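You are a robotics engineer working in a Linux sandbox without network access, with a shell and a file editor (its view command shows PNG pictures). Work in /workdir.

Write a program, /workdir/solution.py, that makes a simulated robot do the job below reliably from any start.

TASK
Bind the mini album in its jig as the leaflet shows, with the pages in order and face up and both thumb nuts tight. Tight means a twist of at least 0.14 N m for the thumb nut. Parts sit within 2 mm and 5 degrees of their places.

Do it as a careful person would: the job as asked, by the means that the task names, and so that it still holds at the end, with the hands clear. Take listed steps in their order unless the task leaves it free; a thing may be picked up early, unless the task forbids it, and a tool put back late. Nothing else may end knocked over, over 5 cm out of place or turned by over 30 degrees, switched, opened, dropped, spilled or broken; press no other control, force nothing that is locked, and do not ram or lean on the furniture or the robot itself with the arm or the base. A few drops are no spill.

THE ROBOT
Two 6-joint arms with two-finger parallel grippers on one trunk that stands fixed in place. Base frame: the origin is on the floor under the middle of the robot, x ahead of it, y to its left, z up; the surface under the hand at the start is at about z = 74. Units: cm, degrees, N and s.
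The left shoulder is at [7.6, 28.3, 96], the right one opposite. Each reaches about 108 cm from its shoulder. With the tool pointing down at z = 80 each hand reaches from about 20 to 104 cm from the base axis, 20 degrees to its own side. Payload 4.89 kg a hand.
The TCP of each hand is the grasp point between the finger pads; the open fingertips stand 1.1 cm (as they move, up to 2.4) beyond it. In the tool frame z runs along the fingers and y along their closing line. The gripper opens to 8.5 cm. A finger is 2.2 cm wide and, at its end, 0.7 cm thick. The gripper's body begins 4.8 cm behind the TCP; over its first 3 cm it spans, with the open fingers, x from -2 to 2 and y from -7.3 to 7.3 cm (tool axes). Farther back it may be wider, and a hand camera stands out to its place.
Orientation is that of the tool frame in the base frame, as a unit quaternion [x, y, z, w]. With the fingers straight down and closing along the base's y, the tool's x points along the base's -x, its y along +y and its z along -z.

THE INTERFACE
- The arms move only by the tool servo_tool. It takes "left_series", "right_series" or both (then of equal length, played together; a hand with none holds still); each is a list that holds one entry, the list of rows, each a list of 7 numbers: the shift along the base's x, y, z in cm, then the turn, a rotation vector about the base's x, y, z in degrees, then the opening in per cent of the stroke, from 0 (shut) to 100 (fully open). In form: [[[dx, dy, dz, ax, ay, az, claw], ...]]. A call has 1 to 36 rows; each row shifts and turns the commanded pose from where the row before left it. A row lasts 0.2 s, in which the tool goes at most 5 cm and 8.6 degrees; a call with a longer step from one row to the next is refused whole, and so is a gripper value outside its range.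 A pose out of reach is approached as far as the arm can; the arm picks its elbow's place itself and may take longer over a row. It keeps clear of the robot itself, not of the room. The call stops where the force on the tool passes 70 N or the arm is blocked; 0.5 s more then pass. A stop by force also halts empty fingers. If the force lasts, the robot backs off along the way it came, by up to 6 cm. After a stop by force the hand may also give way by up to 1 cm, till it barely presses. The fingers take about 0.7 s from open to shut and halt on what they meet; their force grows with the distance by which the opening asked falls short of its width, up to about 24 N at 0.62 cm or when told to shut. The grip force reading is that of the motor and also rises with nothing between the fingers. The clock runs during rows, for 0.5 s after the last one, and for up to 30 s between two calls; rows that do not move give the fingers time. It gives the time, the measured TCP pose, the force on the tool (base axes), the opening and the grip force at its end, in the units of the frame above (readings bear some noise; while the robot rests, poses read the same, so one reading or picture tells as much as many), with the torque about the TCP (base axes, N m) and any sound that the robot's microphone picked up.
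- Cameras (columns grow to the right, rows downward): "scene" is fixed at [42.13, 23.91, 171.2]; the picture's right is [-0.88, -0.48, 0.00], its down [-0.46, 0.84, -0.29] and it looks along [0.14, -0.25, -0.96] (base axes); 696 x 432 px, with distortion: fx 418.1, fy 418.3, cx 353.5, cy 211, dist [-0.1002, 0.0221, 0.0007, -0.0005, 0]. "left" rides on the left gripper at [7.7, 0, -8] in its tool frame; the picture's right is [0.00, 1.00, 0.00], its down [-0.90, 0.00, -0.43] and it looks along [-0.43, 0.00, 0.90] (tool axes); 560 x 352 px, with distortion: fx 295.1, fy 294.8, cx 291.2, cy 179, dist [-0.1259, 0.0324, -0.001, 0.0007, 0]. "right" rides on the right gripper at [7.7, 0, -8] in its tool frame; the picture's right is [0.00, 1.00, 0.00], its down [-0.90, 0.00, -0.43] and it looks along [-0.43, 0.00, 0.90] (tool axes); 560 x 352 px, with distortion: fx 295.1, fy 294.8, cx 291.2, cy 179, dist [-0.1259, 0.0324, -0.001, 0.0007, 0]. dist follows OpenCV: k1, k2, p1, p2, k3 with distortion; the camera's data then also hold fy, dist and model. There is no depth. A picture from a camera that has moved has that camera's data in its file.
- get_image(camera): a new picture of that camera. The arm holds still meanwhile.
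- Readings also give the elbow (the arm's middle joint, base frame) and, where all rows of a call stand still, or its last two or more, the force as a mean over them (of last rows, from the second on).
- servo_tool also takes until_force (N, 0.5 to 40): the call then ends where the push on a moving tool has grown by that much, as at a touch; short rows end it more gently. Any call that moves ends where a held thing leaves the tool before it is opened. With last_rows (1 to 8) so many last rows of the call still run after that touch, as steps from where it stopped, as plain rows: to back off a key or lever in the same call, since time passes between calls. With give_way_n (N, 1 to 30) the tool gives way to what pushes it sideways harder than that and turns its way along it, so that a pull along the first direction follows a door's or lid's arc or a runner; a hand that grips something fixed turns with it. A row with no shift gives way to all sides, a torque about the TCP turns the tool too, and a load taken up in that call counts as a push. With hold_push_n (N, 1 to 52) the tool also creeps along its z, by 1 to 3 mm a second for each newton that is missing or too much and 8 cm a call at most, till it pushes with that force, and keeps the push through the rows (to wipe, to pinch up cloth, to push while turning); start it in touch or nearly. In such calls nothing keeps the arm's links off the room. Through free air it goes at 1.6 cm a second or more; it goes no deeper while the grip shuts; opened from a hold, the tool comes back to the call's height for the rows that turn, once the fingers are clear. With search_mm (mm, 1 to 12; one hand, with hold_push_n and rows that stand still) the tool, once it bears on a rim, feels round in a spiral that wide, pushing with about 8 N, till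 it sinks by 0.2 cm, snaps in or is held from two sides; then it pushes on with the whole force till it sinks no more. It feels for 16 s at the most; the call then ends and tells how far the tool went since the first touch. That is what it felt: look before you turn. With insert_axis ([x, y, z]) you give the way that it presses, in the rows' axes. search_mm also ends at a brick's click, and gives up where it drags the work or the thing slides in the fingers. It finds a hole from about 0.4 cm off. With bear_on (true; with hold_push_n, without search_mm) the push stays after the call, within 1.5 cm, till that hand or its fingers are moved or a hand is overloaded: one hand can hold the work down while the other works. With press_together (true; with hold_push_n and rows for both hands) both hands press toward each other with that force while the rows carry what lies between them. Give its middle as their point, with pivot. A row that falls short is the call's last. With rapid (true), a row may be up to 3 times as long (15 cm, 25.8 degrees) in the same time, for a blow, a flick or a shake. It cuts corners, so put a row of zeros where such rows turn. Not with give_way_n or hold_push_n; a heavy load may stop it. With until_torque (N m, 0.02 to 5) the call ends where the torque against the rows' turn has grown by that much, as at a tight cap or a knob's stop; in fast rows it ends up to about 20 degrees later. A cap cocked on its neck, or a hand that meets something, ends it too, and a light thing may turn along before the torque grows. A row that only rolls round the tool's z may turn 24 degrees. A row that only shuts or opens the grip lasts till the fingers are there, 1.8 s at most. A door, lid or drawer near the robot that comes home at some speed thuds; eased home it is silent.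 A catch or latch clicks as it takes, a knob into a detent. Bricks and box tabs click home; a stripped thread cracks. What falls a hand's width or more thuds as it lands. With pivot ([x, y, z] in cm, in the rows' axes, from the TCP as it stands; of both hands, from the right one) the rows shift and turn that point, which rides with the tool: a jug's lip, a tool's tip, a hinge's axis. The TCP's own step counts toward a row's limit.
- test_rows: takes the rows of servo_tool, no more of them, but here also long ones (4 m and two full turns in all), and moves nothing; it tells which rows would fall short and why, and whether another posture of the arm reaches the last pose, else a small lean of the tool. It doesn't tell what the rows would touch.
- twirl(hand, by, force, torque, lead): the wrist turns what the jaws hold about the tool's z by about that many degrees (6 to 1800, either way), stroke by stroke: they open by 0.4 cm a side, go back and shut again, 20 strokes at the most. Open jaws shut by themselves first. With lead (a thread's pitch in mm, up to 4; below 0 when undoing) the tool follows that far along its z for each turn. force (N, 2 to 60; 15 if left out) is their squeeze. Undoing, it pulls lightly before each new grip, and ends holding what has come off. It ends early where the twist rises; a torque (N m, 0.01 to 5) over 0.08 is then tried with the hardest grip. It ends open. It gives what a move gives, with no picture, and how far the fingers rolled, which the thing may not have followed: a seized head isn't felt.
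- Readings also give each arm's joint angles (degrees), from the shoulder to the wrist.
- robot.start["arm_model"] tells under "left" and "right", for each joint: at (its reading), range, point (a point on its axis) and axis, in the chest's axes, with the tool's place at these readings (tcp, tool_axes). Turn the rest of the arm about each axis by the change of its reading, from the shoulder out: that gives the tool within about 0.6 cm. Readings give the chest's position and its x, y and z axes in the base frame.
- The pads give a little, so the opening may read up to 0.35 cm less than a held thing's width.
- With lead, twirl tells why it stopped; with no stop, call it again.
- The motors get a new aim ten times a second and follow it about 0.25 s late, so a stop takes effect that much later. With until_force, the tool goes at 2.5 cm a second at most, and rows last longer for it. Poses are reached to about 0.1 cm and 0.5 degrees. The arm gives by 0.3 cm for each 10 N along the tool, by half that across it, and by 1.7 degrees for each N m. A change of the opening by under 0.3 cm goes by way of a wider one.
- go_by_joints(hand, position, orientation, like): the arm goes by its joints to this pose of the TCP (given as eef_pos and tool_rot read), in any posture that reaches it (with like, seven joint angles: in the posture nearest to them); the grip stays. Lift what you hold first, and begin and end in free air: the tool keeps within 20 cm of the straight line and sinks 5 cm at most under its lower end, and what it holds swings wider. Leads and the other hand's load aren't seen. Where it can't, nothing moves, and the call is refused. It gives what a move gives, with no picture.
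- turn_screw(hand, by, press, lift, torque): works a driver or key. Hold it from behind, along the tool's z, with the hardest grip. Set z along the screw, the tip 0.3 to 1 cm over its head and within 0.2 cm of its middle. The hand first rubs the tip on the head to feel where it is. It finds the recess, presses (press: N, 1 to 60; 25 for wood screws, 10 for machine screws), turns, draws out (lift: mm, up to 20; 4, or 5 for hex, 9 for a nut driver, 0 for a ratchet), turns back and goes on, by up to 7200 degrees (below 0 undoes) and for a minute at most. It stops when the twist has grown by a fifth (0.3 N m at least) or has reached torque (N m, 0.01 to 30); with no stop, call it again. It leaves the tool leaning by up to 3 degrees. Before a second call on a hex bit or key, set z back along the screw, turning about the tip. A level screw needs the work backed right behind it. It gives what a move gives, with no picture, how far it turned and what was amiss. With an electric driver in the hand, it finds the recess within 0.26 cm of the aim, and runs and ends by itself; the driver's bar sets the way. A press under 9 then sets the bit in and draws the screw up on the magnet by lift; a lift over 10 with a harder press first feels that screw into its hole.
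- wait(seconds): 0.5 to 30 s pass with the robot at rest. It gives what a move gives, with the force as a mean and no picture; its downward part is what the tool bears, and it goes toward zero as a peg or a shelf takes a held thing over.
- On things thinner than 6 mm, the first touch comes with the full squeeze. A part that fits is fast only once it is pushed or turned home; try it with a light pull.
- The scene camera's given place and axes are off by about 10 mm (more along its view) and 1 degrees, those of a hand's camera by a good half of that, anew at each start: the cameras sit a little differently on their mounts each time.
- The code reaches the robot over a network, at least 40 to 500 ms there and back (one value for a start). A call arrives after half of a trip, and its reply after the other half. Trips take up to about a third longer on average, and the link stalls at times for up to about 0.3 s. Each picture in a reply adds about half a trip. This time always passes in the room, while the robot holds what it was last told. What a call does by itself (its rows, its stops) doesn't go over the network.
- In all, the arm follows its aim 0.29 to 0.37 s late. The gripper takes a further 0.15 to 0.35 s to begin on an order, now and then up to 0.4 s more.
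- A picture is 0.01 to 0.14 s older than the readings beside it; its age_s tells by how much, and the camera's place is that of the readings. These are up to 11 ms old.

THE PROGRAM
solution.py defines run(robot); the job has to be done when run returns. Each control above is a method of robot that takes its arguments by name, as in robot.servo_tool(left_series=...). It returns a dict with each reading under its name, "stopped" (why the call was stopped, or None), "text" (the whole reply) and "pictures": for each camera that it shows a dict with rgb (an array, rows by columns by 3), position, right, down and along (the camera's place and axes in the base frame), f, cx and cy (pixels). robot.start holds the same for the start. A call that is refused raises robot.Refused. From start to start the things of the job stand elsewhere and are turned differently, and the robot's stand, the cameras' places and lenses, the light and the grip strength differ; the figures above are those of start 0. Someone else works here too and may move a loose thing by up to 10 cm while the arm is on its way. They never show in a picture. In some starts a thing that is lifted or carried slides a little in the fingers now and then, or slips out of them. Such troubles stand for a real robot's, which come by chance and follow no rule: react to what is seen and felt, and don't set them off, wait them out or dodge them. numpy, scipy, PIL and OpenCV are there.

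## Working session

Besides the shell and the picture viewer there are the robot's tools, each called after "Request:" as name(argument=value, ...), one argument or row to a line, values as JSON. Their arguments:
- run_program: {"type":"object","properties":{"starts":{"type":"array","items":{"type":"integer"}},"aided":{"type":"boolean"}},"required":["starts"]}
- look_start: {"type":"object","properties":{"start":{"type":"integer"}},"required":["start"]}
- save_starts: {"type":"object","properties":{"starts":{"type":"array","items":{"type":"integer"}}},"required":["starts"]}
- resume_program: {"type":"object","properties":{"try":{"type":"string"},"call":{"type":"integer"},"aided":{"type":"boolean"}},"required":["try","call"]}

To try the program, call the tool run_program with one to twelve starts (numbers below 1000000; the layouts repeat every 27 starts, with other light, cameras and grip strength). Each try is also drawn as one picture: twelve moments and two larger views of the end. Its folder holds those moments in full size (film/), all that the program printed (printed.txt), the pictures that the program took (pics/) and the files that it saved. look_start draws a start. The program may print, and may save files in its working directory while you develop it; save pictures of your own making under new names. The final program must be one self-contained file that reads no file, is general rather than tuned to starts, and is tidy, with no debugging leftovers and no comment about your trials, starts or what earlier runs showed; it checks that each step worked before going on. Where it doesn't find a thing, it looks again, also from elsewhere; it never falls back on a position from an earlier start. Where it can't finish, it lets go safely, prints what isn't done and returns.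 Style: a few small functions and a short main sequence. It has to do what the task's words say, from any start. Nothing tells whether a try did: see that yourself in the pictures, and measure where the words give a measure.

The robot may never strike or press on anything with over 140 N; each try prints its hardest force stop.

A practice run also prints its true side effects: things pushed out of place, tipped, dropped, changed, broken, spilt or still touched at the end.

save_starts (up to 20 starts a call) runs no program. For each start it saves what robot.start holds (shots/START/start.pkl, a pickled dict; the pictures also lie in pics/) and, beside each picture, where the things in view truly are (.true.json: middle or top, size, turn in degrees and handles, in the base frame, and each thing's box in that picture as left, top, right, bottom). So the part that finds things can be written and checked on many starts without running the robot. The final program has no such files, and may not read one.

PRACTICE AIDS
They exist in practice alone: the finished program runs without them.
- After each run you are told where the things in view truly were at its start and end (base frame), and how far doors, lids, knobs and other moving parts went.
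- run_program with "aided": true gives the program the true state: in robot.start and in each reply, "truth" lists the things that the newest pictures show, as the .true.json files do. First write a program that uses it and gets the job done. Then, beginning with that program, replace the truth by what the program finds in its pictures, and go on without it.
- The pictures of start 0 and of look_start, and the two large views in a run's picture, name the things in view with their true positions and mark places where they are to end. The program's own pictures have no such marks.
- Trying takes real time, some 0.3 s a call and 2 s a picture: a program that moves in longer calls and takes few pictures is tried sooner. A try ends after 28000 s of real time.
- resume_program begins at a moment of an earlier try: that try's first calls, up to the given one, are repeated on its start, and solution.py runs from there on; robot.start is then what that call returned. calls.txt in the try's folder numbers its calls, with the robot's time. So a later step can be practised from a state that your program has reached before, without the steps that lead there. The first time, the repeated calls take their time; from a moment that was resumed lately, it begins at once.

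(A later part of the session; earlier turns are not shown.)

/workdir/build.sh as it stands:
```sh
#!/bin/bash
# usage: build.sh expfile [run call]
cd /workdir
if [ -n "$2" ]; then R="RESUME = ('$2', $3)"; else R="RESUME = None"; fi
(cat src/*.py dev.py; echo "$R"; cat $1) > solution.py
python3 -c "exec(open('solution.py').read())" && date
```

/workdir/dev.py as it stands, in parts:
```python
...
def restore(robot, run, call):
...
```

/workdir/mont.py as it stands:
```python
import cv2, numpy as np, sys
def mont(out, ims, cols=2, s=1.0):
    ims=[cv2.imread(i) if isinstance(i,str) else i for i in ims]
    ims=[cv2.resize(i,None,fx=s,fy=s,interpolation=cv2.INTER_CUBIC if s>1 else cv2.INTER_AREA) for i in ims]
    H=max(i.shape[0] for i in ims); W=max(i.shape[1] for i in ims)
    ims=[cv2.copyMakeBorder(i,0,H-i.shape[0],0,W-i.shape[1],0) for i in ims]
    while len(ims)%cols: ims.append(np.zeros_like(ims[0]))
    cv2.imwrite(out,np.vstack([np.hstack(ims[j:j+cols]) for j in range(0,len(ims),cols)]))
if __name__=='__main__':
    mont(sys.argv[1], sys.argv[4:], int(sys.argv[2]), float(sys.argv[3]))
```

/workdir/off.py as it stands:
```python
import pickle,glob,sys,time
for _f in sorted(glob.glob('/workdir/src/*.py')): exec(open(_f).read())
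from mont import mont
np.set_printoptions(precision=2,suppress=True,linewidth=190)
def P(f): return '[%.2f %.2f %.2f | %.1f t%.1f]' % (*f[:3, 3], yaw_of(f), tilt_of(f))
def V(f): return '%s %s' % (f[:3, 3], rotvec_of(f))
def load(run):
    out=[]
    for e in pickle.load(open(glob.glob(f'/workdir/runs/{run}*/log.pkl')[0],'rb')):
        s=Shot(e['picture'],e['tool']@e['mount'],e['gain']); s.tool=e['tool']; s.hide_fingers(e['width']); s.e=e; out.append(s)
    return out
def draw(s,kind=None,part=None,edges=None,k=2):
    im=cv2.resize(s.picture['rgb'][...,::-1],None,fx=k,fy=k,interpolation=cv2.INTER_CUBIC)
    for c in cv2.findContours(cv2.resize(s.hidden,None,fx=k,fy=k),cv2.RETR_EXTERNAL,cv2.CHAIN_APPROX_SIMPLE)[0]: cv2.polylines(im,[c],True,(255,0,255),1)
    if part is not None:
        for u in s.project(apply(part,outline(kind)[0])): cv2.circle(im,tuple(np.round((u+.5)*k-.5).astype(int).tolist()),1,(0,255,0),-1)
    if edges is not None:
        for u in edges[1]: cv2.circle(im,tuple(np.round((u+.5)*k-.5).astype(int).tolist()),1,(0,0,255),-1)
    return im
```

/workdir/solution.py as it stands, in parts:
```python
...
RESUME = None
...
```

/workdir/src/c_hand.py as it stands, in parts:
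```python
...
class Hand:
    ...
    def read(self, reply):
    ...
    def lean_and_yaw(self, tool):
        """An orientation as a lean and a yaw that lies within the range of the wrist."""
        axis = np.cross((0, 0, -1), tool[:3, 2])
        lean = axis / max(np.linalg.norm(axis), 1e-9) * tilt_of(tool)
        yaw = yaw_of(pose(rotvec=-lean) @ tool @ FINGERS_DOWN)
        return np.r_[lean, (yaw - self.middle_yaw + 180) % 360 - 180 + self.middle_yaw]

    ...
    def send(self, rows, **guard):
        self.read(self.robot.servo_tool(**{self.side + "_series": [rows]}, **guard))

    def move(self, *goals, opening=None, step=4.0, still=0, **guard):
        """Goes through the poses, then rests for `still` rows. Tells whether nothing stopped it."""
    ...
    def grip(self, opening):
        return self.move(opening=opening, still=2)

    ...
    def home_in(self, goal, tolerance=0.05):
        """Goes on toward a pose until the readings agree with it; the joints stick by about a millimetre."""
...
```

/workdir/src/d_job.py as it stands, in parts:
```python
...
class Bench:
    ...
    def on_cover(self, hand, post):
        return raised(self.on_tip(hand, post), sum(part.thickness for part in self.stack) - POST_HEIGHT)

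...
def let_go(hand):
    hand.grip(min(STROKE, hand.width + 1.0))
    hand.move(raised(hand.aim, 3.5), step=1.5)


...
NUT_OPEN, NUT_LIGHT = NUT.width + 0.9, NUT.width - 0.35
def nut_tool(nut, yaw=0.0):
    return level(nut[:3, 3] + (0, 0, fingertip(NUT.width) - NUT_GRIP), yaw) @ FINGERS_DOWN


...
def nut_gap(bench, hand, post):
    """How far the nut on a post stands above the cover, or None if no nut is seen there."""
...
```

Request:
run_program(
  starts=[0,2,3,5,6,9,11,14,15,16,18,23],
)

```text
start 0: the program ran to its end; ended at 614 s after 294 calls; force stops 0; side effects: none; picture: runs/022_start0/film.png
truly, at the start (base frame, cm): album page middle [54.5, -22.5, 75.4], turned -83.0 degrees; spacer strip middle [75.6, 15.8, 75.3], turned -106.0 degrees; album page middle [68.6, 17.9, 75.4], turned -106.0 degrees; spacer strip middle [71.9, -20.2, 75.3], turned -83.0 degrees; album page middle [52.5, 22.7, 75.4], turned -106.0 degrees; spacer strip middle [77.1, -19.5, 75.3], turned -83.0 degrees; album page middle [60.6, 20.3, 75.3], turned -106.0 degrees; album cover middle [63.4, -21.3, 75.3], turned -83.0 degrees; thumb nut middle [84.6, 25.1, 74.7], turned 131.0 degrees; thumb nut middle [79.4, -4.0, 74.7], turned -101.0 degrees; ribbed rest middle [65.4, -21.0, 74.6], turned -83.0 degrees; album back board middle [66.1, -2.0, 76.8], turned -90.0 degrees; ribbed rest middle [63.3, 19.5, 74.6], turned -106.0 degrees
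truly, at the end (base frame, cm): album page middle [66.2, -2.0, 75.7], turned -90.0 degrees; album page middle [66.2, -2.0, 76.2], turned -90.0 degrees; album page middle [66.2, -2.0, 76.7], turned -90.0 degrees; album cover middle [66.1, -2.0, 77.4], turned -90.0 degrees; thumb nut middle [68.0, 1.8, 78.2], turned 119.0 degrees; thumb nut middle [68.0, -5.8, 78.2], turned -154.0 degrees; ribbed rest middle [63.3, 19.5, 74.6], turned -106.0 degrees; ribbed rest middle [65.4, -21.0, 74.6], turned -83.0 degrees; house roof middle [68.7, -65.5, 77.9], turned -90.0 degrees; clock tower middle [56.7, -69.0, 76.0], turned -90.0 degrees; album back board middle [66.1, -2.0, 76.8], turned -90.0 degrees
The album is bound and both thumb nuts are tight.

start 2: the program ran to its end; ended at 790 s after 329 calls; force stops 0; side effects: none; picture: runs/022_start2/film.png
truly, at the start (base frame, cm): album page middle [66.5, -27.0, 75.4], turned -96.0 degrees; spacer strip middle [86.9, 22.4, 75.3], turned -97.0 degrees; album page middle [79.7, 23.3, 75.4], turned -97.0 degrees; spacer strip middle [83.9, -28.9, 75.3], turned -96.0 degrees; album page middle [63.0, 25.5, 75.4], turned -97.0 degrees; spacer strip middle [89.1, -29.5, 75.3], turned -96.0 degrees; album page middle [71.3, 24.4, 75.3], turned -97.0 degrees; album cover middle [75.4, -28.0, 75.3], turned -96.0 degrees; thumb nut middle [82.8, 12.6, 74.7], turned -169.0 degrees; thumb nut middle [87.0, 4.5, 74.7], turned 103.0 degrees; ribbed rest middle [74.2, 24.0, 74.6], turned -97.0 degrees; ribbed rest middle [77.4, -28.2, 74.6], turned -96.0 degrees; album back board middle [76.1, -2.0, 76.8], turned -90.0 degrees
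truly, at the end (base frame, cm): album page middle [76.2, -2.0, 75.7], turned -90.0 degrees; album page middle [76.2, -2.0, 76.2], turned -90.0 degrees; album page middle [76.2, -2.0, 76.7], turned -89.0 degrees; album cover middle [76.1, -2.0, 77.4], turned -90.0 degrees; thumb nut middle [78.0, 1.8, 78.2], turned -177.0 degrees; thumb nut middle [78.0, -5.8, 78.2], turned 103.0 degrees; ribbed rest middle [74.2, 24.0, 74.6], turned -97.0 degrees; ribbed rest middle [77.4, -28.2, 74.6], turned -96.0 degrees; clock tower middle [66.7, -69.0, 76.0], turned -90.0 degrees; house roof middle [78.7, -65.5, 77.9], turned -90.0 degrees
The album is bound and both thumb nuts are tight.

start 3: the program ran to its end; ended at 855 s after 496 calls; force stops 0; side effects: al back was pushed out of place; picture: runs/022_start3/film.png
truly, at the start (base frame, cm): album page middle [66.3, -25.1, 75.4], turned -108.0 degrees; spacer strip middle [92.9, 20.5, 75.3], turned -94.0 degrees; album page middle [85.7, 21.0, 75.4], turned -94.0 degrees; spacer strip middle [83.0, -30.5, 75.3], turned -108.0 degrees; album page middle [68.9, 22.3, 75.4], turned -94.0 degrees; spacer strip middle [88.1, -32.1, 75.3], turned -108.0 degrees; album page middle [77.3, 21.7, 75.3], turned -94.0 degrees; album cover middle [74.9, -27.9, 75.3], turned -108.0 degrees; thumb nut middle [82.0, 10.4, 74.7], turned 80.0 degrees; thumb nut middle [82.1, -14.4, 74.7], turned 72.0 degrees; ribbed rest middle [76.8, -28.5, 74.6], turned -108.0 degrees; ribbed rest middle [80.2, 21.4, 74.6], turned -94.0 degrees; album back board middle [76.1, -2.0, 76.8], turned -90.0 degrees
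truly, at the end (base frame, cm): album page middle [75.5, 5.5, 77.0], turned 153.0 degrees; spacer strip middle [74.7, 3.9, 76.5], turned 153.0 degrees; album page middle [75.5, 5.3, 77.5], turned 153.0 degrees; spacer strip middle [74.6, 3.6, 77.5], turned 153.0 degrees; album page middle [75.4, 5.1, 77.9], turned 153.0 degrees; spacer strip middle [74.6, 3.7, 77.0], turned 153.0 degrees; album cover middle [75.4, 5.0, 78.6], turned 153.0 degrees; thumb nut middle [77.9, 1.5, 78.5], turned -24.0 degrees; ribbed rest middle [76.8, -28.5, 74.6], turned -108.0 degrees; ribbed rest middle [80.2, 21.4, 74.6], turned -94.0 degrees; clock tower middle [66.7, -69.0, 76.0], turned -90.0 degrees; album back board middle [75.5, 5.2, 78.0], turned 153.0 degrees; house roof middle [78.7, -65.5, 77.9], turned -90.0 degrees
Stopped because no loose thumb nut was found. Not done: thumb nut, thumb nut.

start 5: the program ran to its end; ended at 647 s after 357 calls; force stops 0; side effects: none; picture: runs/022_start5/film.png
truly, at the start (base frame, cm): album page middle [72.3, -26.6, 75.4], turned -87.0 degrees; spacer strip middle [90.9, 29.5, 75.3], turned -71.0 degrees; album page middle [84.0, 27.2, 75.4], turned -71.0 degrees; spacer strip middle [89.7, -25.8, 75.3], turned -87.0 degrees; album page middle [68.1, 21.8, 75.4], turned -71.0 degrees; spacer strip middle [95.0, -25.5, 75.3], turned -87.0 degrees; album page middle [76.0, 24.5, 75.3], turned -71.0 degrees; album cover middle [81.3, -26.2, 75.3], turned -87.0 degrees; thumb nut middle [76.7, -15.6, 74.7], turned 103.0 degrees; thumb nut middle [94.9, -0.2, 74.7], turned 160.0 degrees; ribbed rest middle [78.8, 25.4, 74.6], turned -71.0 degrees; ribbed rest middle [83.3, -26.1, 74.6], turned -87.0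 degrees; album back board middle [81.1, -2.0, 76.8], turned -90.0 degrees
truly, at the end (base frame, cm): album page middle [81.2, -2.1, 75.7], turned -90.0 degrees; album page middle [81.2, -2.0, 76.2], turned -90.0 degrees; album page middle [81.2, -2.0, 76.7], turned -90.0 degrees; album cover middle [81.1, -2.0, 77.4], turned -90.0 degrees; thumb nut middle [83.0, -5.8, 78.2], turned 55.0 degrees; thumb nut middle [83.0, 1.8, 78.2], turned 114.0 degrees; ribbed rest middle [78.8, 25.4, 74.6], turned -71.0 degrees; ribbed rest middle [83.3, -26.1, 74.6], turned -87.0 degrees; clock tower middle [71.7, -69.0, 76.0], turned -90.0 degrees
the holes of the spacer strip miss the posts
The album is bound and both thumb nuts are tight.

start 6: the program ran to its end; ended at 958 s after 280 calls; force stops 0; side effects: none; picture: runs/022_start6/film.png
truly, at the start (base frame, cm): album page middle [68.1, -17.2, 75.4], turned -92.0 degrees; spacer strip middle [92.1, 25.9, 75.3], turned -87.0 degrees; album page middle [84.9, 25.5, 75.4], turned -87.0 degrees; spacer strip middle [85.6, -17.7, 75.3], turned -92.0 degrees; album page middle [68.1, 24.6, 75.4], turned -87.0 degrees; spacer strip middle [90.9, -17.8, 75.3], turned -92.0 degrees; album page middle [76.5, 25.1, 75.3], turned -87.0 degrees; album cover middle [77.1, -17.4, 75.3], turned -92.0 degrees; thumb nut middle [99.2, 19.3, 74.7], turned -105.0 degrees; thumb nut middle [90.2, 8.7, 74.7], turned 109.0 degrees; ribbed rest middle [79.4, 25.2, 74.6], turned -87.0 degrees; ribbed rest middle [79.1, -17.5, 74.6], turned -92.0 degrees; album back board middle [81.1, 3.0, 76.8], turned -90.0 degrees
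truly, at the end (base frame, cm): album page middle [81.1, 3.0, 75.7], turned -91.0 degrees; album page middle [81.2, 3.0, 76.2], turned -90.0 degrees; album page middle [81.2, 3.0, 76.7], turned -91.0 degrees; album cover middle [81.1, 3.1, 77.4], turned -90.0 degrees; thumb nut middle [83.0, 6.8, 78.2], turned -134.0 degrees; thumb nut middle [90.2, 8.7, 74.7], turned 109.0 degrees; ribbed rest middle [79.4, 25.2, 74.6], turned -87.0 degrees; ribbed rest middle [79.1, -17.5, 74.6], turned -92.0 degrees; clock tower middle [71.7, -64.0, 76.0], turned -90.0 degrees; house roof middle [83.7, -60.5, 77.9], turned -90.0 degrees
Stopped because a thumb nut does not get tight. Not done: thumb nut, thumb nut.

start 9: the program ran to its end; ended at 708 s after 333 calls; force stops 0; side effects: none; picture: runs/022_start9/film.png
truly, at the start (base frame, cm): album page middle [61.8, -25.1, 75.4], turned -88.0 degrees; spacer strip middle [89.5, 28.9, 75.3], turned -92.0 degrees; album page middle [82.2, 29.1, 75.4], turned -92.0 degrees; spacer strip middle [79.3, -24.5, 75.3], turned -88.0 degrees; album page middle [65.4, 29.7, 75.4], turned -92.0 degrees; spacer strip middle [84.6, -24.3, 75.3], turned -88.0 degrees; album page middle [73.8, 29.4, 75.3], turned -92.0 degrees; album cover middle [70.8, -24.8, 75.3], turned -88.0 degrees; thumb nut middle [53.8, 25.6, 74.7], turned -79.0 degrees; thumb nut middle [57.6, -8.8, 74.7], turned 43.0 degrees; ribbed rest middle [76.7, 29.3, 74.6], turned -92.0 degrees; album back board middle [71.1, 3.0, 76.8], turned -90.0 degrees; ribbed rest middle [72.8, -24.7, 74.6], turned -88.0 degrees
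truly, at the end (base frame, cm): album page middle [71.2, 3.0, 75.7], turned -90.0 degrees; album page middle [71.2, 3.0, 76.2], turned -90.0 degrees; album page middle [71.2, 3.0, 76.7], turned -89.0 degrees; album cover middle [71.1, 3.0, 77.4], turned -90.0 degrees; thumb nut middle [73.0, 6.8, 78.2], turned -89.0 degrees; thumb nut middle [73.0, -0.8, 78.2], turned -16.0 degrees; ribbed rest middle [72.8, -24.7, 74.6], turned -88.0 degrees; ribbed rest middle [76.7, 29.3, 74.6], turned -92.0 degrees; clock tower middle [61.7, -64.0, 76.0], turned -90.0 degrees; house roof middle [73.7, -60.5, 77.9], turned -90.0 degrees; tower spire middle [60.2, -72.5, 76.5], turned -90.0 degrees; album back board middle [71.1, 3.0, 76.8], turned -90.0 degrees
The album is bound and both thumb nuts are tight.

start 11: the program ran to its end; ended at 646 s after 327 calls; force stops 0; side effects: none; picture: runs/022_start11/film.png
truly, at the start (base frame, cm): album page middle [73.9, -31.2, 75.4], turned -77.0 degrees; spacer strip middle [96.5, 20.8, 75.3], turned -90.0 degrees; album page middle [89.2, 20.8, 75.4], turned -90.0 degrees; spacer strip middle [91.0, -27.4, 75.3], turned -77.0 degrees; album page middle [72.4, 20.8, 75.4], turned -90.0 degrees; spacer strip middle [96.2, -26.2, 75.3], turned -77.0 degrees; album page middle [80.8, 20.8, 75.3], turned -90.0 degrees; album cover middle [82.7, -29.2, 75.3], turned -77.0 degrees; thumb nut middle [66.1, -7.1, 74.7], turned -101.0 degrees; thumb nut middle [91.9, 0.0, 74.7], turned 69.0 degrees; ribbed rest middle [84.7, -28.8, 74.6], turned -77.0 degrees; album back board middle [81.1, -2.0, 76.8], turned -90.0 degrees; ribbed rest middle [83.7, 20.8, 74.6], turned -90.0 degrees
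truly, at the end (base frame, cm): album page middle [81.2, -2.0, 75.7], turned -90.0 degrees; album page middle [81.2, -2.0, 76.2], turned -90.0 degrees; album page middle [81.2, -2.0, 76.7], turned -90.0 degrees; album cover middle [81.1, -2.0, 77.4], turned -90.0 degrees; thumb nut middle [83.0, -5.8, 78.2], turned -163.0 degrees; thumb nut middle [83.0, 1.8, 78.2], turned 19.0 degrees; ribbed rest middle [84.7, -28.8, 74.6], turned -77.0 degrees; ribbed rest middle [83.7, 20.8, 74.6], turned -90.0 degrees; clock tower middle [71.7, -69.0, 76.0], turned -90.0 degrees
The album is bound and both thumb nuts are tight.

start 14: the program ran to its end; ended at 536 s after 303 calls; force stops 0; side effects: none; picture: runs/022_start14/film.png
truly, at the start (base frame, cm): album page middle [70.0, -18.0, 75.4], turned -95.0 degrees; spacer strip middle [97.6, 32.3, 75.3], turned -81.0 degrees; album page middle [90.4, 31.1, 75.4], turned -81.0 degrees; spacer strip middle [87.4, -19.6, 75.3], turned -95.0 degrees; album page middle [73.8, 28.4, 75.4], turned -81.0 degrees; spacer strip middle [92.7, -20.1, 75.3], turned -95.0 degrees; album page middle [82.1, 29.8, 75.3], turned -81.0 degrees; album cover middle [79.0, -18.8, 75.3], turned -95.0 degrees; thumb nut middle [99.6, 7.1, 74.7], turned -111.0 degrees; thumb nut middle [62.3, -3.2, 74.7], turned -19.0 degrees; ribbed rest middle [81.0, -19.0, 74.6], turned -95.0 degrees; album back board middle [81.1, 3.0, 76.8], turned -90.0 degrees; ribbed rest middle [84.9, 30.2, 74.6], turned -81.0 degrees
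truly, at the end (base frame, cm): album page middle [81.2, 3.0, 75.7], turned -89.0 degrees; album page middle [81.2, 3.0, 76.2], turned -90.0 degrees; album page middle [81.2, 3.0, 76.7], turned -90.0 degrees; album cover middle [81.1, 3.0, 77.4], turned -90.0 degrees; thumb nut middle [97.7, 13.8, 75.1], turned 22.0 degrees; thumb nut middle [83.0, 6.8, 78.2], turned -4.0 degrees; ribbed rest middle [84.9, 30.2, 74.6], turned -81.0 degrees; clock tower middle [71.7, -64.0, 76.0], turned -90.0 degrees; ribbed rest middle [81.0, -19.0, 74.6], turned -95.0 degrees; house roof middle [83.7, -60.5, 77.9], turned -90.0 degrees
the left arm was stopped on its way: stopped in row 8 (left hand): the
Stopped because no loose thumb nut was found. Not done: thumb nut.

start 15: the program ran to its end; ended at 655 s after 306 calls; force stops 0; side effects: none; picture: runs/022_start15/film.png
truly, at the start (base frame, cm): album page middle [74.2, -33.6, 75.4], turned -64.0 degrees; spacer strip middle [103.2, 24.6, 75.3], turned -94.0 degrees; album page middle [95.9, 25.1, 75.4], turned -94.0 degrees; spacer strip middle [90.0, -26.1, 75.3], turned -64.0 degrees; album page middle [79.1, 26.4, 75.4], turned -94.0 degrees; spacer strip middle [94.7, -23.8, 75.3], turned -64.0 degrees; album page middle [87.5, 25.8, 75.3], turned -94.0 degrees; album cover middle [82.3, -29.7, 75.3], turned -64.0 degrees; thumb nut middle [79.8, 10.8, 74.7], turned -28.0 degrees; thumb nut middle [68.2, -2.4, 74.7], turned 89.0 degrees; ribbed rest middle [84.1, -28.9, 74.6], turned -64.0 degrees; ribbed rest middle [90.4, 25.5, 74.6], turned -94.0 degrees
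truly, at the end (base frame, cm): album page middle [86.2, -2.0, 75.7], turned -90.0 degrees; album page middle [86.2, -2.0, 76.2], turned -90.0 degrees; album page middle [86.2, -2.1, 76.7], turned -90.0 degrees; album cover middle [86.1, -2.0, 77.4], turned -90.0 degrees; thumb nut middle [88.0, 1.8, 78.2], turned -33.0 degrees; thumb nut middle [88.0, -5.8, 78.2], turned 31.0 degrees; ribbed rest middle [84.1, -28.9, 74.6], turned -64.0 degrees
The album is bound and both thumb nuts are tight.

start 16: the program ran to its end; ended at 689 s after 312 calls; force stops 0; side effects: none; picture: runs/022_start16/film.png
truly, at the start (base frame, cm): album page middle [72.8, -21.7, 75.4], turned -109.0 degrees; spacer strip middle [103.8, 28.5, 75.3], turned -82.0 degrees; album page middle [96.5, 27.4, 75.4], turned -82.0 degrees; spacer strip middle [89.3, -27.5, 75.3], turned -109.0 degrees; album page middle [79.9, 25.0, 75.4], turned -82.0 degrees; spacer strip middle [94.3, -29.3, 75.3], turned -109.0 degrees; album page middle [88.2, 26.2, 75.3], turned -82.0 degrees; album cover middle [81.3, -24.7, 75.3], turned -109.0 degrees; thumb nut middle [73.4, -5.7, 74.7], turned 146.0 degrees; thumb nut middle [95.7, 6.0, 74.7], turned 44.0 degrees; ribbed rest middle [83.2, -25.3, 74.6], turned -109.0 degrees
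truly, at the end (base frame, cm): album page middle [86.2, 3.0, 75.7], turned -90.0 degrees; album page middle [86.2, 3.0, 76.2], turned -90.0 degrees; album page middle [86.2, 3.0, 76.7], turned -90.0 degrees; album cover middle [86.1, 3.0, 77.4], turned -90.0 degrees; thumb nut middle [88.0, -0.8, 78.2], turned 94.0 degrees; thumb nut middle [88.0, 6.8, 78.2], turned 47.0 degrees; ribbed rest middle [83.2, -25.3, 74.6], turned -109.0 degrees; clock tower middle [76.7, -64.0, 76.0], turned -90.0 degrees
The album is bound and both thumb nuts are tight.

start 18: the program ran to its end; ended at 645 s after 329 calls; force stops 0; side effects: none; picture: runs/022_start18/film.png
truly, at the start (base frame, cm): album page middle [74.9, -22.0, 75.4], turned -94.0 degrees; spacer strip middle [100.9, 21.8, 75.3], turned -92.0 degrees; album page middle [93.6, 22.1, 75.4], turned -92.0 degrees; spacer strip middle [92.3, -23.0, 75.3], turned -94.0 degrees; album page middle [76.8, 22.8, 75.4], turned -92.0 degrees; spacer strip middle [97.6, -23.4, 75.3], turned -94.0 degrees; album page middle [85.2, 22.4, 75.3], turned -92.0 degrees; album cover middle [83.8, -22.5, 75.3], turned -94.0 degrees; thumb nut middle [75.3, -10.2, 74.7], turned 107.0 degrees; thumb nut middle [96.1, -2.2, 74.7], turned -17.0 degrees; ribbed rest middle [85.8, -22.6, 74.6], turned -94.0 degrees; album back board middle [86.1, -2.0, 76.8], turned -90.0 degrees; ribbed rest middle [88.1, 22.3, 74.6], turned -92.0 degrees
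truly, at the end (base frame, cm): album page middle [86.2, -2.0, 75.7], turned -90.0 degrees; album page middle [86.2, -2.0, 76.2], turned -90.0 degrees; album page middle [86.2, -2.1, 76.7], turned -90.0 degrees; album cover middle [86.1, -2.0, 77.4], turned -90.0 degrees; thumb nut middle [88.0, -5.8, 78.2], turned 54.0 degrees; thumb nut middle [88.0, 1.8, 78.2], turned -24.0 degrees; ribbed rest middle [85.8, -22.6, 74.6], turned -94.0 degrees; ribbed rest middle [88.1, 22.3, 74.6], turned -92.0 degrees
The album is bound and both thumb nuts are tight.

start 23: the program ran to its end; ended at 263 s after 156 calls; force stops 0; side effects: none; picture: runs/022_start23/film.png
truly, at the start (base frame, cm): album page middle [79.5, -19.9, 75.4], turned -90.0 degrees; spacer strip middle [100.0, 30.1, 75.3], turned -107.0 degrees; album page middle [93.0, 32.2, 75.4], turned -107.0 degrees; spacer strip middle [97.0, -20.0, 75.3], turned -90.0 degrees; album page middle [76.9, 37.1, 75.4], turned -107.0 degrees; spacer strip middle [102.3, -20.0, 75.3], turned -90.0 degrees; album page middle [85.0, 34.7, 75.3], turned -107.0 degrees; album cover middle [88.5, -19.9, 75.3], turned -90.0 degrees; thumb nut middle [69.7, 9.8, 74.7], turned 46.0 degrees; thumb nut middle [78.5, -7.0, 74.7], turned 79.0 degrees; ribbed rest middle [87.7, 33.8, 74.6], turned -107.0 degrees
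truly, at the end (base frame, cm): album page middle [86.1, 7.9, 75.7], turned -90.0 degrees; spacer strip middle [87.9, 7.9, 76.1], turned -90.0 degrees; album page middle [93.0, 32.2, 75.4], turned -107.0 degrees; spacer strip middle [97.0, -20.0, 75.3], turned -90.0 degrees; album page middle [76.9, 37.1, 75.4], turned -107.0 degrees; spacer strip middle [87.9, 7.9, 75.9], turned -90.0 degrees; album page middle [85.0, 34.7, 75.3], turned -107.0 degrees; album cover middle [88.5, -19.9, 75.3], turned -90.0 degrees; thumb nut middle [69.7, 9.8, 74.7], turned 46.0 degrees; thumb nut middle [78.5, -7.0, 74.7], turned 79.0 degrees; clock tower middle [76.7, -59.0, 76.0], turned -90.0 degrees; ribbed rest middle [87.7, 33.8, 74.6], turned -107.0 degrees; tower spire middle [75.2, -67.5, 76.5], turned -90.0 degrees
Stopped because the spacer strip did not get onto the posts. Not done: spacer strip, yellow page, spacer strip, blue page, spacer strip, pink page, cover, thumb nut, thumb nut.
```

```bash
cd /workdir; python3 sum.py 022
```

```text
== 022_start0
@198 fasten 0 | look [84.5 25.1 75.39 y-0 t0] a1.00 f1.00 touch -0.22 sunk -0.57 nut z0.47 a1.00 f1.00........ tw217 nut z-0.03 a1.00 f1.00
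@241 fasten 1 | look [79.4 -4.0 75.24 y0 t0] a0.96 f0.99 touch -0.57 nut z0.43 a0.92 f1.00........ tw201 nut z-0.08 a0.88 f1.00 tw243
== 022_start11
@65 add spacer | look [96.5 20.8 75.49 y-90 t0] a0.97 f0.94 held 0.0 0.0 -0.1 r0 -0 a0.86 gap0.8 t4 w0.9 w0.0 st z0.43 r-5 -1 a0.70 f0.84 w0.1 st z0.15 r-4 0 a0.66 f0.84
@213 fasten 0 | look [92.0 0.0 75.24 y0 t0] a1.00 f0.91 laid | look [79.1 -16.1 75.31 y0 t0] a0.88 f0.99 touch -0.13 sunk -0.53 nut z0.43 a1.00 f1.00........ tw8 nut z-0.08 a1.00 f1.00
== 022_start14
@192 fasten 0 | look [99.6 7.1 75.26 y-0 t0] a1.00 f0.79 !!the left arm was stopped on its way: stopped in row  nut z0.00 a0.00 f0.21 | look [62.3 -3.2 75.29 y-0 t0] a1.00 f1.00 touch -0.48 nut z0.38 a0.88 f1.00........ tw12 nut z-0.04 a0.96 f1.00
@247 fasten 1 | look [97.9 13.8 75.02 y0 t0] a0.29 f0.60 | look [98.2 13.6 74.72 y0 t0] a0.25 f0.59 | look [97.5 13.8 75.55 y0 t0] a0.29 f0.62 | look [98.0 13.7 75.03 y-0 t0] a0.33 f0.61
== 022_start15
@204 fasten 0 | look [79.8 10.8 75.43 y-0 t0] a1.00 f1.00 touch -0.14 sunk -0.43 nut z0.40 a0.96 f1.00........ tw46 nut z-0.11 a0.96 f1.00
== 022_start16
@60 add spacer | look [103.7 28.5 75.52 y-82 t0] a0.93 f0.95 touch touch again held 0.1 -0.2 -0.1 r0 -1 a0.83 gap1.1 t17 w0.5 w0.1 st z0.46 r-6 1 a0.81 f0.85 w0.1 st z0.48 r-6 0 a0.80 f0.85
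== 022_start18
@120 add blue | look [76.7 22.7 75.57 y-92 t0] a1.00 f1.00 held -0.2 0.0 -0.4 r-0 -1 a0.90 gap0.2 t3 w1.7 w0.7 w0.7 w0.7 w0.6 st z0.04 r0 -0 a0.96 f0.89
@212 fasten 0 | look [96.1 -2.1 75.20 y0 t0] a1.00 f0.88 laid | look [85.8 12.1 75.56 y0 t0] a0.88 f1.00 touch -0.15 sunk -0.42 nut z0.36 a0.92 f1.00........ tw14 nut z-0.08 a0.92 f0.99
@277 fasten 1 | look [75.3 -10.2 75.30 y-0 t0] a0.88 f1.00 touch 0.07 sunk -0.34 nut z0.35 a0.83 f0.99........ tw14 nut z-0.10 a0.79 f0.96 tw6
== 022_start2
@221 fasten 0 | look [82.8 12.6 75.28 y0 t0] a0.92 f1.00 touch -0.18 sunk -0.43 nut z0.46 a0.67 f1.00. tw360?31] w 3.26 tw360?07] w 3.26 tw360?49] w 3.26 tw234?on nothing nut z0.23 a0.92 f0.99... tw9 nut z-0.04 a0.96 f1.00
@272 fasten 1 | look [87.1 4.6 75.29 y0 t0] a0.92 f1.00 touch -0.21 sunk -0.54 nut z0.51 a0.96 f1.00........ tw9 nut z0.05 a1.00 f1.00 tw1
== 022_start23
@62 add spacer | look [102.3 -20.0 75.50 y-90 t0] a0.96 f0.96 touch touch again held -0.1 -0.1 -0.1 r0 0 a0.85 gap1.1 t17 w-0.0 st z0.46 r-5 -1 a0.70 f0.86 w-0.1 st z0.45 r-6 -2 a0.67 f0.85 | look [88.0 8.8 77.78 y-90 t11] a0.64 f0.83 | look [99.9 30.1 75.45 y-107 t0] a1.00 f0.92 held -0.0 0.1 -0.0 r1 -0 a0.64 gap0.9 t7 w1.7 w0.8 w0.0 st z0.43 r-12 -0 a0.79 f0.36 | look [87.9 8.0 76.20 y-90 t1] a0.83 f0.81 st z0.42 r-12 0 a0.72 f0.35 | look [87.9 7.8 75.99 y-90 t1] a0.78 f0.77 st z0.40 r-12 0 a0.71 f0.36 | look [87.9 8.0 76.13 y-90 t2] a0.81 f0.82 st z0.44 r-12 -0 a0.78 f0.34 | look [87.9 8.0 76.11 y-90 t2] a0.77 f0.80 st z0.43 r-12 0 a0.68 f0.35 | look [87.9 8.0 75.82 y-90 t7] a0.81 f0.74 st z0.41 r-12 -0 a0.75 f0.34 | look [87.9 7.7 75.82 y-90 t2] a0.81 f0.79 st z0.45 r-13 -0 a0.75 f0.37
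== 022_start3
@201 fasten 0 | look [82.0 10.4 75.33 y-0 t0] a0.88 f1.00 touch -0.26 sunk -0.33 nut z0.36 a0.67 f0.99........ tw140?on nothing tw0?ld nothing tw0?ld nothing tw0?ld nothing nut z0.00 a0.00 f0.07 | look [82.2 -14.4 75.22 y0 t0] a0.92 f1.00 touch -0.75 nut z0.48 a0.29 f0.90 | look [76.4 -1.7 78.58 y0 t0] a0.88 f0.98 touch touch again touch -0.74 nut z0.75 a0.25 f0.90 | look [85.7 5.5 64.03 y0 t0] a0.17 f-0.29 | look [78.2 2.2 79.47 y-0 t0] a0.42 f1.00 | look [78.2 2.1 79.43 y-0 t0] a0.29 f1.00 | look [83.1 3.8 69.32 y-0 t0] a0.21 f-0.09 | look [78.3 2.2 79.42 y-0 t0] a0.12 f1.00 | look [78.4 2.1 79.03 y0 t0] a0.71 f1.00 touch -0.55 nut z-0.16 a0.17 f0.04 | look [76.0 -0.7 78.62 y0 t0] a0.38 f0.92 | look [79.5 2.1 78.91 y0 t0] a0.42 f1.00 | look [79.2 2.2 79.42 y-0 t0] a0.33 f0.99 | look [76.2 -0.8 78.18 y-0 t0] a0.62 f0.90 touch touch again touch -0.87 nut z0.00 a0.00 f0.06 | look [75.6 3.5 76.39 y-0 t0] a0.46 f0.84 | look [82.4 1.2 78.80 y-0 t0] a0.46 f1.00 | look [82.2 1.2 78.95 y-0 t0] a0.58 f1.00 touch 0.79 sunk 0.40 nut z0.28 a0.17 f0.70 | look [78.0 1.4 79.32 y0 t0] a0.12 f0.95 | look [78.2 1.3 78.66 y-0 t0] a0.46 f0.95 | look [78.2 1.3 78.69 y-0 t0] a0.46 f0.92 | look [77.9 1.3 79.22 y-0 t0] a0.50 f0.92 | look [77.8 1.3 79.27 y-0 t0] a0.42 f0.94 | look [77.8 1.3 79.34 y-0 t0] a0.42 f0.91 | look [78.0 1.4 79.28 y0 t0] a0.21 f0.95 | look [77.9 1.3 79.32 y0 t0] a0.46 f0.97
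== 022_start5
@106 add spacer | look [90.9 29.6 75.49 y-71 t0] a0.97 f0.97 held -0.4 0.0 0.6 r-0 4 a0.77 gap1.5 t4 w1.2 w1.2 w1.3 w1.2 w0.4 !!the holes of the spacer strip miss the posts laid | look [73.1 -2.2 74.31 y-90 t0] a0.83 f0.97 touch touch again held -0.0 0.1 -0.0 r-0 0 a0.77 gap0.3 t0 w0.1 st z0.03 r-3 0 a0.86 f0.85
@248 fasten 0 | look [94.8 -0.2 75.37 y0 t0] a1.00 f0.89 laid | look [91.2 -13.9 75.29 y-0 t0] a0.92 f1.00 touch -0.12 sunk -0.54 nut z0.42 a0.92 f1.00........ tw57 nut z-0.05 a0.92 f1.00
== 022_start6
@197 fasten 0 | look [99.1 19.3 75.37 y0 t0] a1.00 f0.90 laid | look [91.0 15.0 75.36 y-0 t0] a1.00 f0.99 touch -0.47 nut z0.29 a0.96 f0.99........ tw360?28] w 3.23 tw360?13] w 3.23 tw360?05] w 3.23 tw360?1 ] w 3.23 nut z-0.02 a1.00 f1.00. tw360?06] w 3.25 tw360?07] w 3.25 tw360?06] w 3.25 tw360?22] w 3.25 nut z-0.11 a1.00 f1.00. tw360?04] w 3.26 tw360?01] w 3.26 tw360?21] w 3.26 tw360?14] w 3.26 nut z-0.05 a0.96 f1.00
== 022_start9
@225 fasten 0 | look [53.8 25.6 75.34 y-0 t0] a0.96 f1.00 touch -0.06 sunk -0.44 nut z0.37 a0.96 f1.00........ tw8 nut z-0.06 a1.00 f0.99
```

```bash
cd /workdir && for s in 3 2; do sed -n '/fasten 0/,$p' runs/022_start$s/notes.txt | head -22 | cut -c1-175; echo; done; sed -n '/fasten 0/,$p' runs/022_start6/notes.txt | sed -n '14,26p' | cut -c1-150
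```

```text
MARK 201 fasten 0 t=320 cpu=17
look thumb nut [81.98 10.39 75.33 | -0.0 t0.0] 0.88 1.0
above [-0.05  0.06  0.02] [81.93 10.45 79.52] F [0.2 0.4 0. ] w 3.53 
grip [81.96 10.31 76.54] F [ 0.02 -0.1   0.06] w 2.15 
carried [78.    1.57 82.02] F [ 0.2 -0.2 -0.7] w 2.15 
touch -0.26 [78.02  1.72 80.78] F [-1.5 -0.4  0.8] w 2.15 stopped in row 9 (left hand): the force on the tool changed by as much as was asked; the c
sunk -0.33 [78.06  1.81 80.71] F [ 0.13 -0.14  5.03] w 2.15 
nut [0.02 0.02 0.36] [-0. -0.  0.] 0.67 [0.99]
stroke 0 yaw -158 T [-0.05, 0.01, 0.02] t 380 [78.03  1.69 80.4 ] F [-0.1  1.  -0.1] w 2.15 
stroke 1 yaw -158 T [-0.05, -0.01, 0.04] t 387 [78.05  1.71 80.34] F [ 0.3  1.2 -0.5] w 2.18 
stroke 2 yaw -158 T [-0.01, 0.02, 0.02] t 395 [77.98  1.77 80.32] F [-0.2  0.  -0.3] w 2.14 
stroke 3 yaw -158 T [0.05, 0.0, -0.01] t 402 [77.96  1.74 80.42] F [0.5 0.2 0.2] w 2.14 
stroke 4 yaw -158 T [-0.08, -0.01, 0.0] t 410 [77.93  1.82 80.29] F [ 1.1 -0.8  0.7] w 2.21 
stroke 5 yaw -158 T [0.03, -0.02, 0.0] t 417 [78.02  1.78 80.34] F [-0.2 -0.4  0.4] w 2.17 
stroke 6 yaw -158 T [-0.01, 0.0, 0.01] t 425 [77.96  1.76 80.4 ] F [-0.1  1.7 -1.2] w 2.17 
stroke 7 yaw -29 T [0.02, -0.02, -0.05] t 431 [77.97  1.8  80.31] F [ 0.2 -0.6  0.4] w 2.13 stopped in row 9 (left hand): the torque grew by the amount asked; the commanded po
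twirl 140.0 t 454 [77.5   2.55 80.4 ] F [-0.03 -0.17  0.15] w 0.01 the grip shut on nothing
twirl 0.0 t 456 [77.5   2.55 80.4 ] F [-0.1   0.17  0.18] w 0.01 the jaws are shut, and hold nothing
twirl 0.0 t 458 [77.5   2.55 80.4 ] F [ 0.17 -0.19  0.12] w 0.01 the jaws are shut, and hold nothing
twirl 0.0 t 460 [77.5   2.55 80.4 ] F [ 0.1  -0.07  0.06] w 0.01 the jaws are shut, and hold nothing
nut [0. 0. 0.] [ 0.  0. -0.] 0.0 [0.07]
look thumb nut [82.19 -14.41 75.22 | 0.0 t0.0] 0.92 1.0

MARK 221 fasten 0 t=401 cpu=17
look thumb nut [82.85 12.60 75.28 | 0.0 t0.0] 0.92 1.0
above [ 0.06 -0.08  0.  ] [82.91 12.52 79.46] F [0.5 0.6 0.4] w 3.53 
grip [82.9  12.5  76.58] F [-0.1  -0.01  0.26] w 2.14 
carried [78.16  1.61 82.03] F [-0.7  0.1 -1. ] w 2.14 
touch -0.18 [78.14  1.8  80.9 ] F [-0.4 -0.6 -0.2] w 2.14 stopped in row 8 (left hand): the force on the tool changed by as much as was asked; the c
sunk -0.43 [78.75  1.75 80.65] F [-0.82  0.61  5.25] w 2.14 stopped in row 3 (left hand): it sank and bears again, or is held from two sides; the comm
nut [-0.01  0.03  0.46] [-0. -0. -0.] 0.67 [1.]
stroke 0 yaw -10 T [0.11, 0.04, 0.04] t 458 [78.    1.81 80.22] F [-0.3  2.   0.3] w 2.14 stopped in row 3 (left hand): the torque grew by the amount asked; the commanded pose
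twirl 360.0 t 488 [78.    1.69 80.53] F [0.14 0.13 0.31] w 3.26 
twirl 360.0 t 518 [78.09  1.78 80.84] F [-0.03 -0.04  0.07] w 3.26 
twirl 360.0 t 548 [78.    1.75 81.05] F [0.26 0.14 0.49] w 3.26 
twirl 234.0 t 580 [77.57  1.56 81.59] F [-0.05 -0.21  0.76] w 0.0 the grip shut on nothing
nut [-0.12 -0.01  0.23] [ 0. -0.  0.] 0.92 [0.99]
stroke 0 yaw -158 T [0.0, 0.02, 0.05] t 597 [77.94  1.79 80.25] F [-0.7 -0.4 -0.4] w 2.17 
stroke 1 yaw -159 T [-0.11, -0.07, 0.04] t 604 [78.01  1.82 80.22] F [ 0.5 -3.5  0. ] w 2.19 
stroke 2 yaw -131 T [0.01, -0.01, -0.08] t 612 [78.02  1.84 80.27] F [-0.6 -0.3 -0.4] w 2.12 stopped in row 13 (left hand): the torque grew by the amount asked; the commanded 
twirl 9.0 t 626 [77.99  1.79 80.26] F [-0.18  0.03  0.12] w 3.25 the twist at the wrist rose to the torque asked for
nut [ 0.03 -0.02 -0.04] [ 0. -0. -0.] 0.96 [1.]
MARK 272 fasten 1 t=634 cpu=18
look thumb nut [87.07 4.58 75.29 | 0.0 t0.0] 0.92 1.0
above [-0.01  0.04  0.06] [87.06  4.62 79.52] F [0.1 0.6 0. ] w 3.47 

stroke 2 yaw -158 T [0.01, -0.03, 0.03] t 457 [83.    6.78 80.22] F [0.  0.  0.1] w 2.14 
stroke 3 yaw -158 T [0.0, 0.03, 0.02] t 465 [83.02  6.77 80.2 ] F [ 0.4  0.5 -0.5] w 2.16 
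stroke 4 yaw -158 T [-0.02, 0.01, 0.03] t 473 [83.01  6.76 80.24] F [-0.1  0.3 -0.6] w 2.16 
stroke 5 yaw -158 T [-0.04, 0.03, 0.02] t 481 [83.    6.75 80.21] F [-0.1  0.9  0.3] w 2.16 
stroke 6 yaw -158 T [0.06, -0.02, 0.01] t 489 [83.    6.73 80.21] F [-1.  -0.6 -0.9] w 2.17 
stroke 7 yaw -13 T [0.0, -0.02, -0.04] t 496 [83.03  6.75 80.21] F [0.7 1.5 0.4] w 2.19 stopped in row 8 (left hand): the torque grew by the amount as
twirl 360.0 t 532 [83.02  6.79 80.09] F [ 0.27 -0.01 -0.28] w 3.23 
twirl 360.0 t 564 [83.03  6.77 80.08] F [-0.02 -0.06 -0.13] w 3.23 
twirl 360.0 t 598 [83.03  6.73 80.01] F [-0.17 -0.04  0.05] w 3.23 
twirl 360.0 t 630 [83.11  6.8  79.98] F [-0.05 -0.12 -0.1 ] w 3.23 
nut [ 0.02 -0.04 -0.02] [ 0. -0. -0.] 1.0 [1.]
stroke 0 yaw -30 T [0.0, 0.01, -0.06] t 647 [82.98  6.77 80.27] F [ 0.7 -0.4  0.3] w 2.17 stopped in row 4 (left hand): the torque grew by the amount 
twirl 360.0 t 685 [83.03  6.78 80.17] F [-0.17 -0.04  0.06] w 3.25 
```

```bash
cd /workdir && cat > t1.py <<'E'
from off import *
ims=[]
for r in ('022_start3','022_start2'):
    L=[s for s in load(r) if s.e['who']=='nut_gap']
    ims+=[draw(s,k=2)[100:600,200:1000] for s in L[:2]]
cv2.imwrite('my/a.png',np.vstack([np.hstack(ims[i:i+2]) for i in (0,2)]))
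E
python3 t1.py
```

```text
Traceback (most recent call last):
  File "/workdir/t1.py", line 6, in <module>
    cv2.imwrite('my/a.png',np.vstack([np.hstack(ims[i:i+2]) for i in (0,2)]))
                                      ~~~~~~~~~^^^^^^^^^^^^
ValueError: need at least one array to concatenate
```

View /workdir/my/a.png

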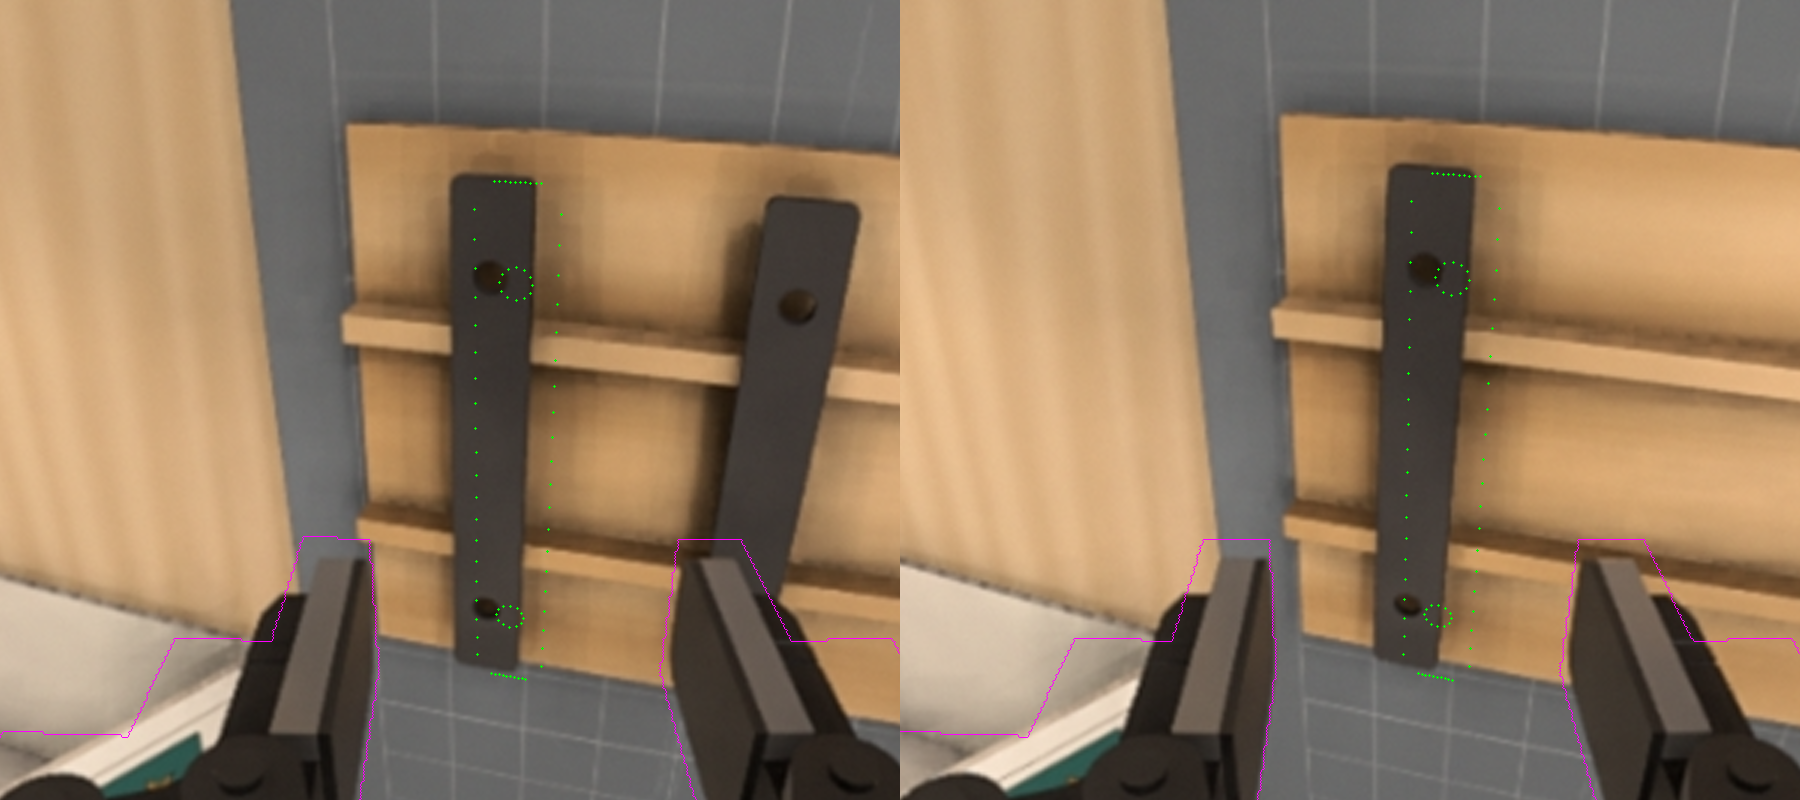

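```bash
cd /workdir && sed -i "s#glob.glob(f'/workdir/runs/{run}\*/log.pkl')\[0\]#sorted(glob.glob(f'/workdir/runs/{run}*/log.pkl'),key=len)[0]#" off.py && cat > t1.py <<'E'
from off import *
ims=[]
for r in ('022_start3','022_start2'):
    L=[s for s in load(r) if s.e['who']=='nut_gap']
    ims+=[draw(s,k=2)[100:600,200:900] for s in L[:2]]
cv2.imwrite('my/a.png',np.vstack([np.hstack(ims[i:i+2]) for i in (0,2)]))
E
python3 t1.py
```

```text
(no output)
```

View /workdir/my/a.png

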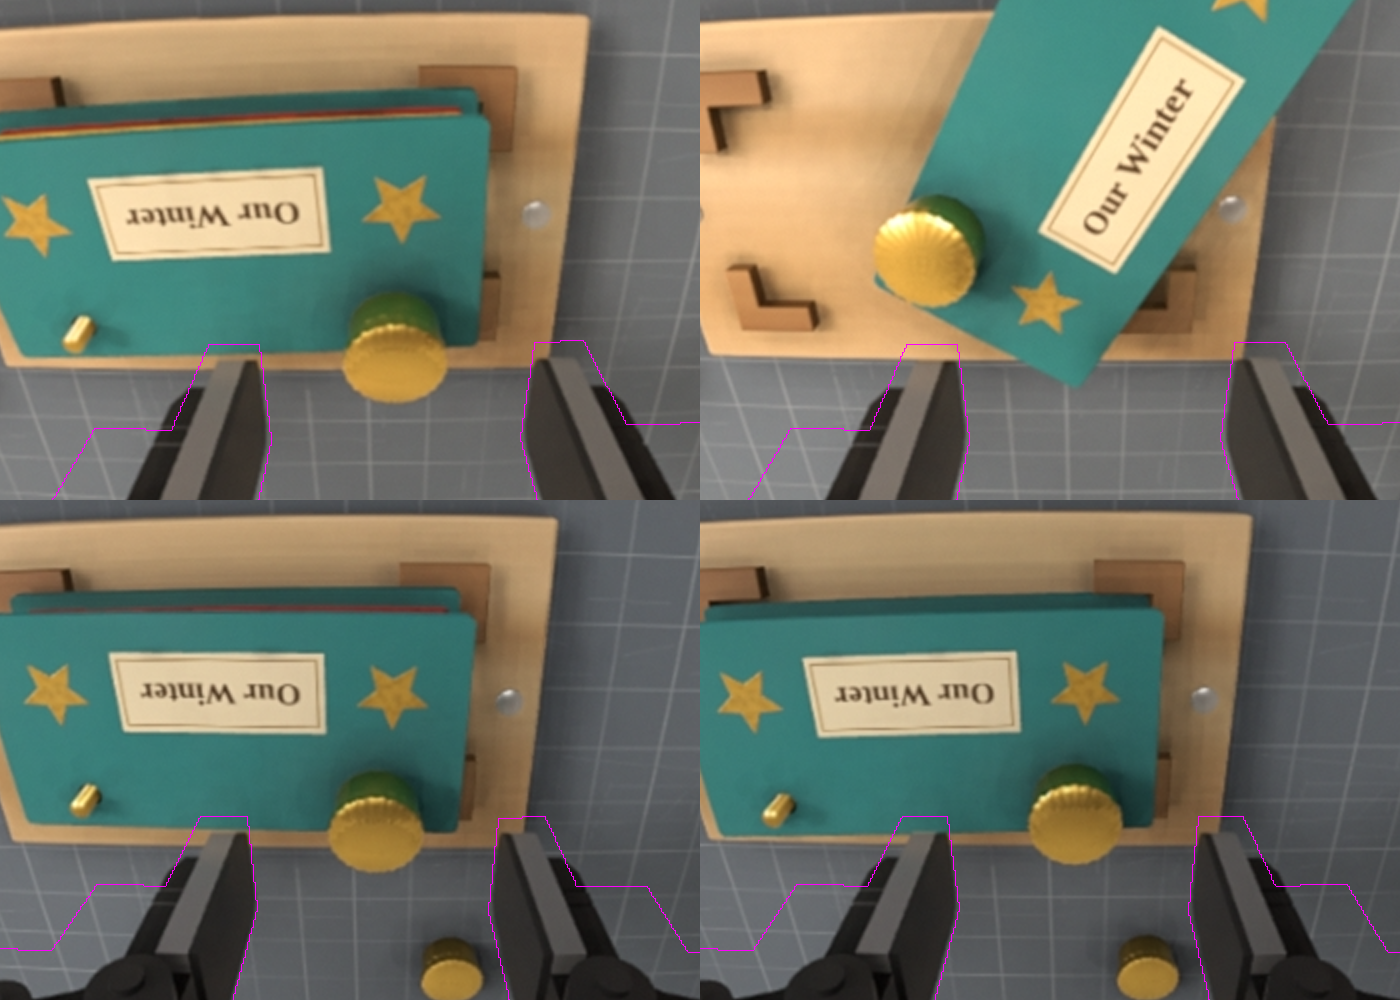

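```bash
cd /workdir && grep -n -m1 -B2 twirl runs/022_start3/calls.txt; grep -n -m1 -B2 twirl runs/022_start6/calls.txt; head -3 runs/022_start3/calls.txt; cat > exp5.py <<'E'
def main(robot):
    bench = restore(robot, *RESUME)
    hand = bench.hands[1]; hand.read(robot.start); hand.aim = hand.tool; bench.busy = hand
    def show(tag):
        print(tag, 'yaw %.1f' % hand.lean_and_yaw(hand.tool)[3], hand.tool[:3, 3], 'F', hand.force, 'T', hand.reply['left_wrist_torque'], 'w', hand.width, hand.reply['left_grasp_force'], 't', hand.reply['t'], (hand.stopped or '')[:60], [l for l in hand.text.split('\n') if 'sound' in l])
    show('start')
    def stroke(limit, n=20, step=2.5, push=5):
        rows = [[0, 0, 0, 0, 0, 0, 0]] * 3 + [[0, 0, 0, 0, 0, -step, 0]] * n
        hand.opening = 0
        hand.send(rows, hold_push_n=push, until_torque=limit); hand.aim = hand.tool
        show('stroke %.2f' % limit)
    for limit in (0.18, 0.18, 0.16):
        hand.grip(NUT_OPEN)
        tool = nut_tool(bench.on_cover(hand, 0), hand.lean_and_yaw(hand.tool)[3]); hand.move(tool, still=1); hand.home_in(tool, 0.08); show('open')
        hand.grip(0); show('shut')
        stroke(limit)
        hand.read(robot.wait(seconds=1.0)); show('wait')
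    print(hand.text[:900])
    let_go(hand); print(nut_gap(bench, hand, 0))
E
```

```text
239-239 428.4 s servo_tool
240-240 431.4 s servo_tool
241:241 453.9 s twirl
244-244 493.0 s servo_tool
245-245 496.0 s servo_tool
246:246 531.5 s twirl
1 0.1 s get_image
2 2.4 s servo_tool
3 5.0 s servo_tool
```

```bash
cd /workdir && ./build.sh exp5.py 022_start3 201
```

```text
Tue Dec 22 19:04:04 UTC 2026
```

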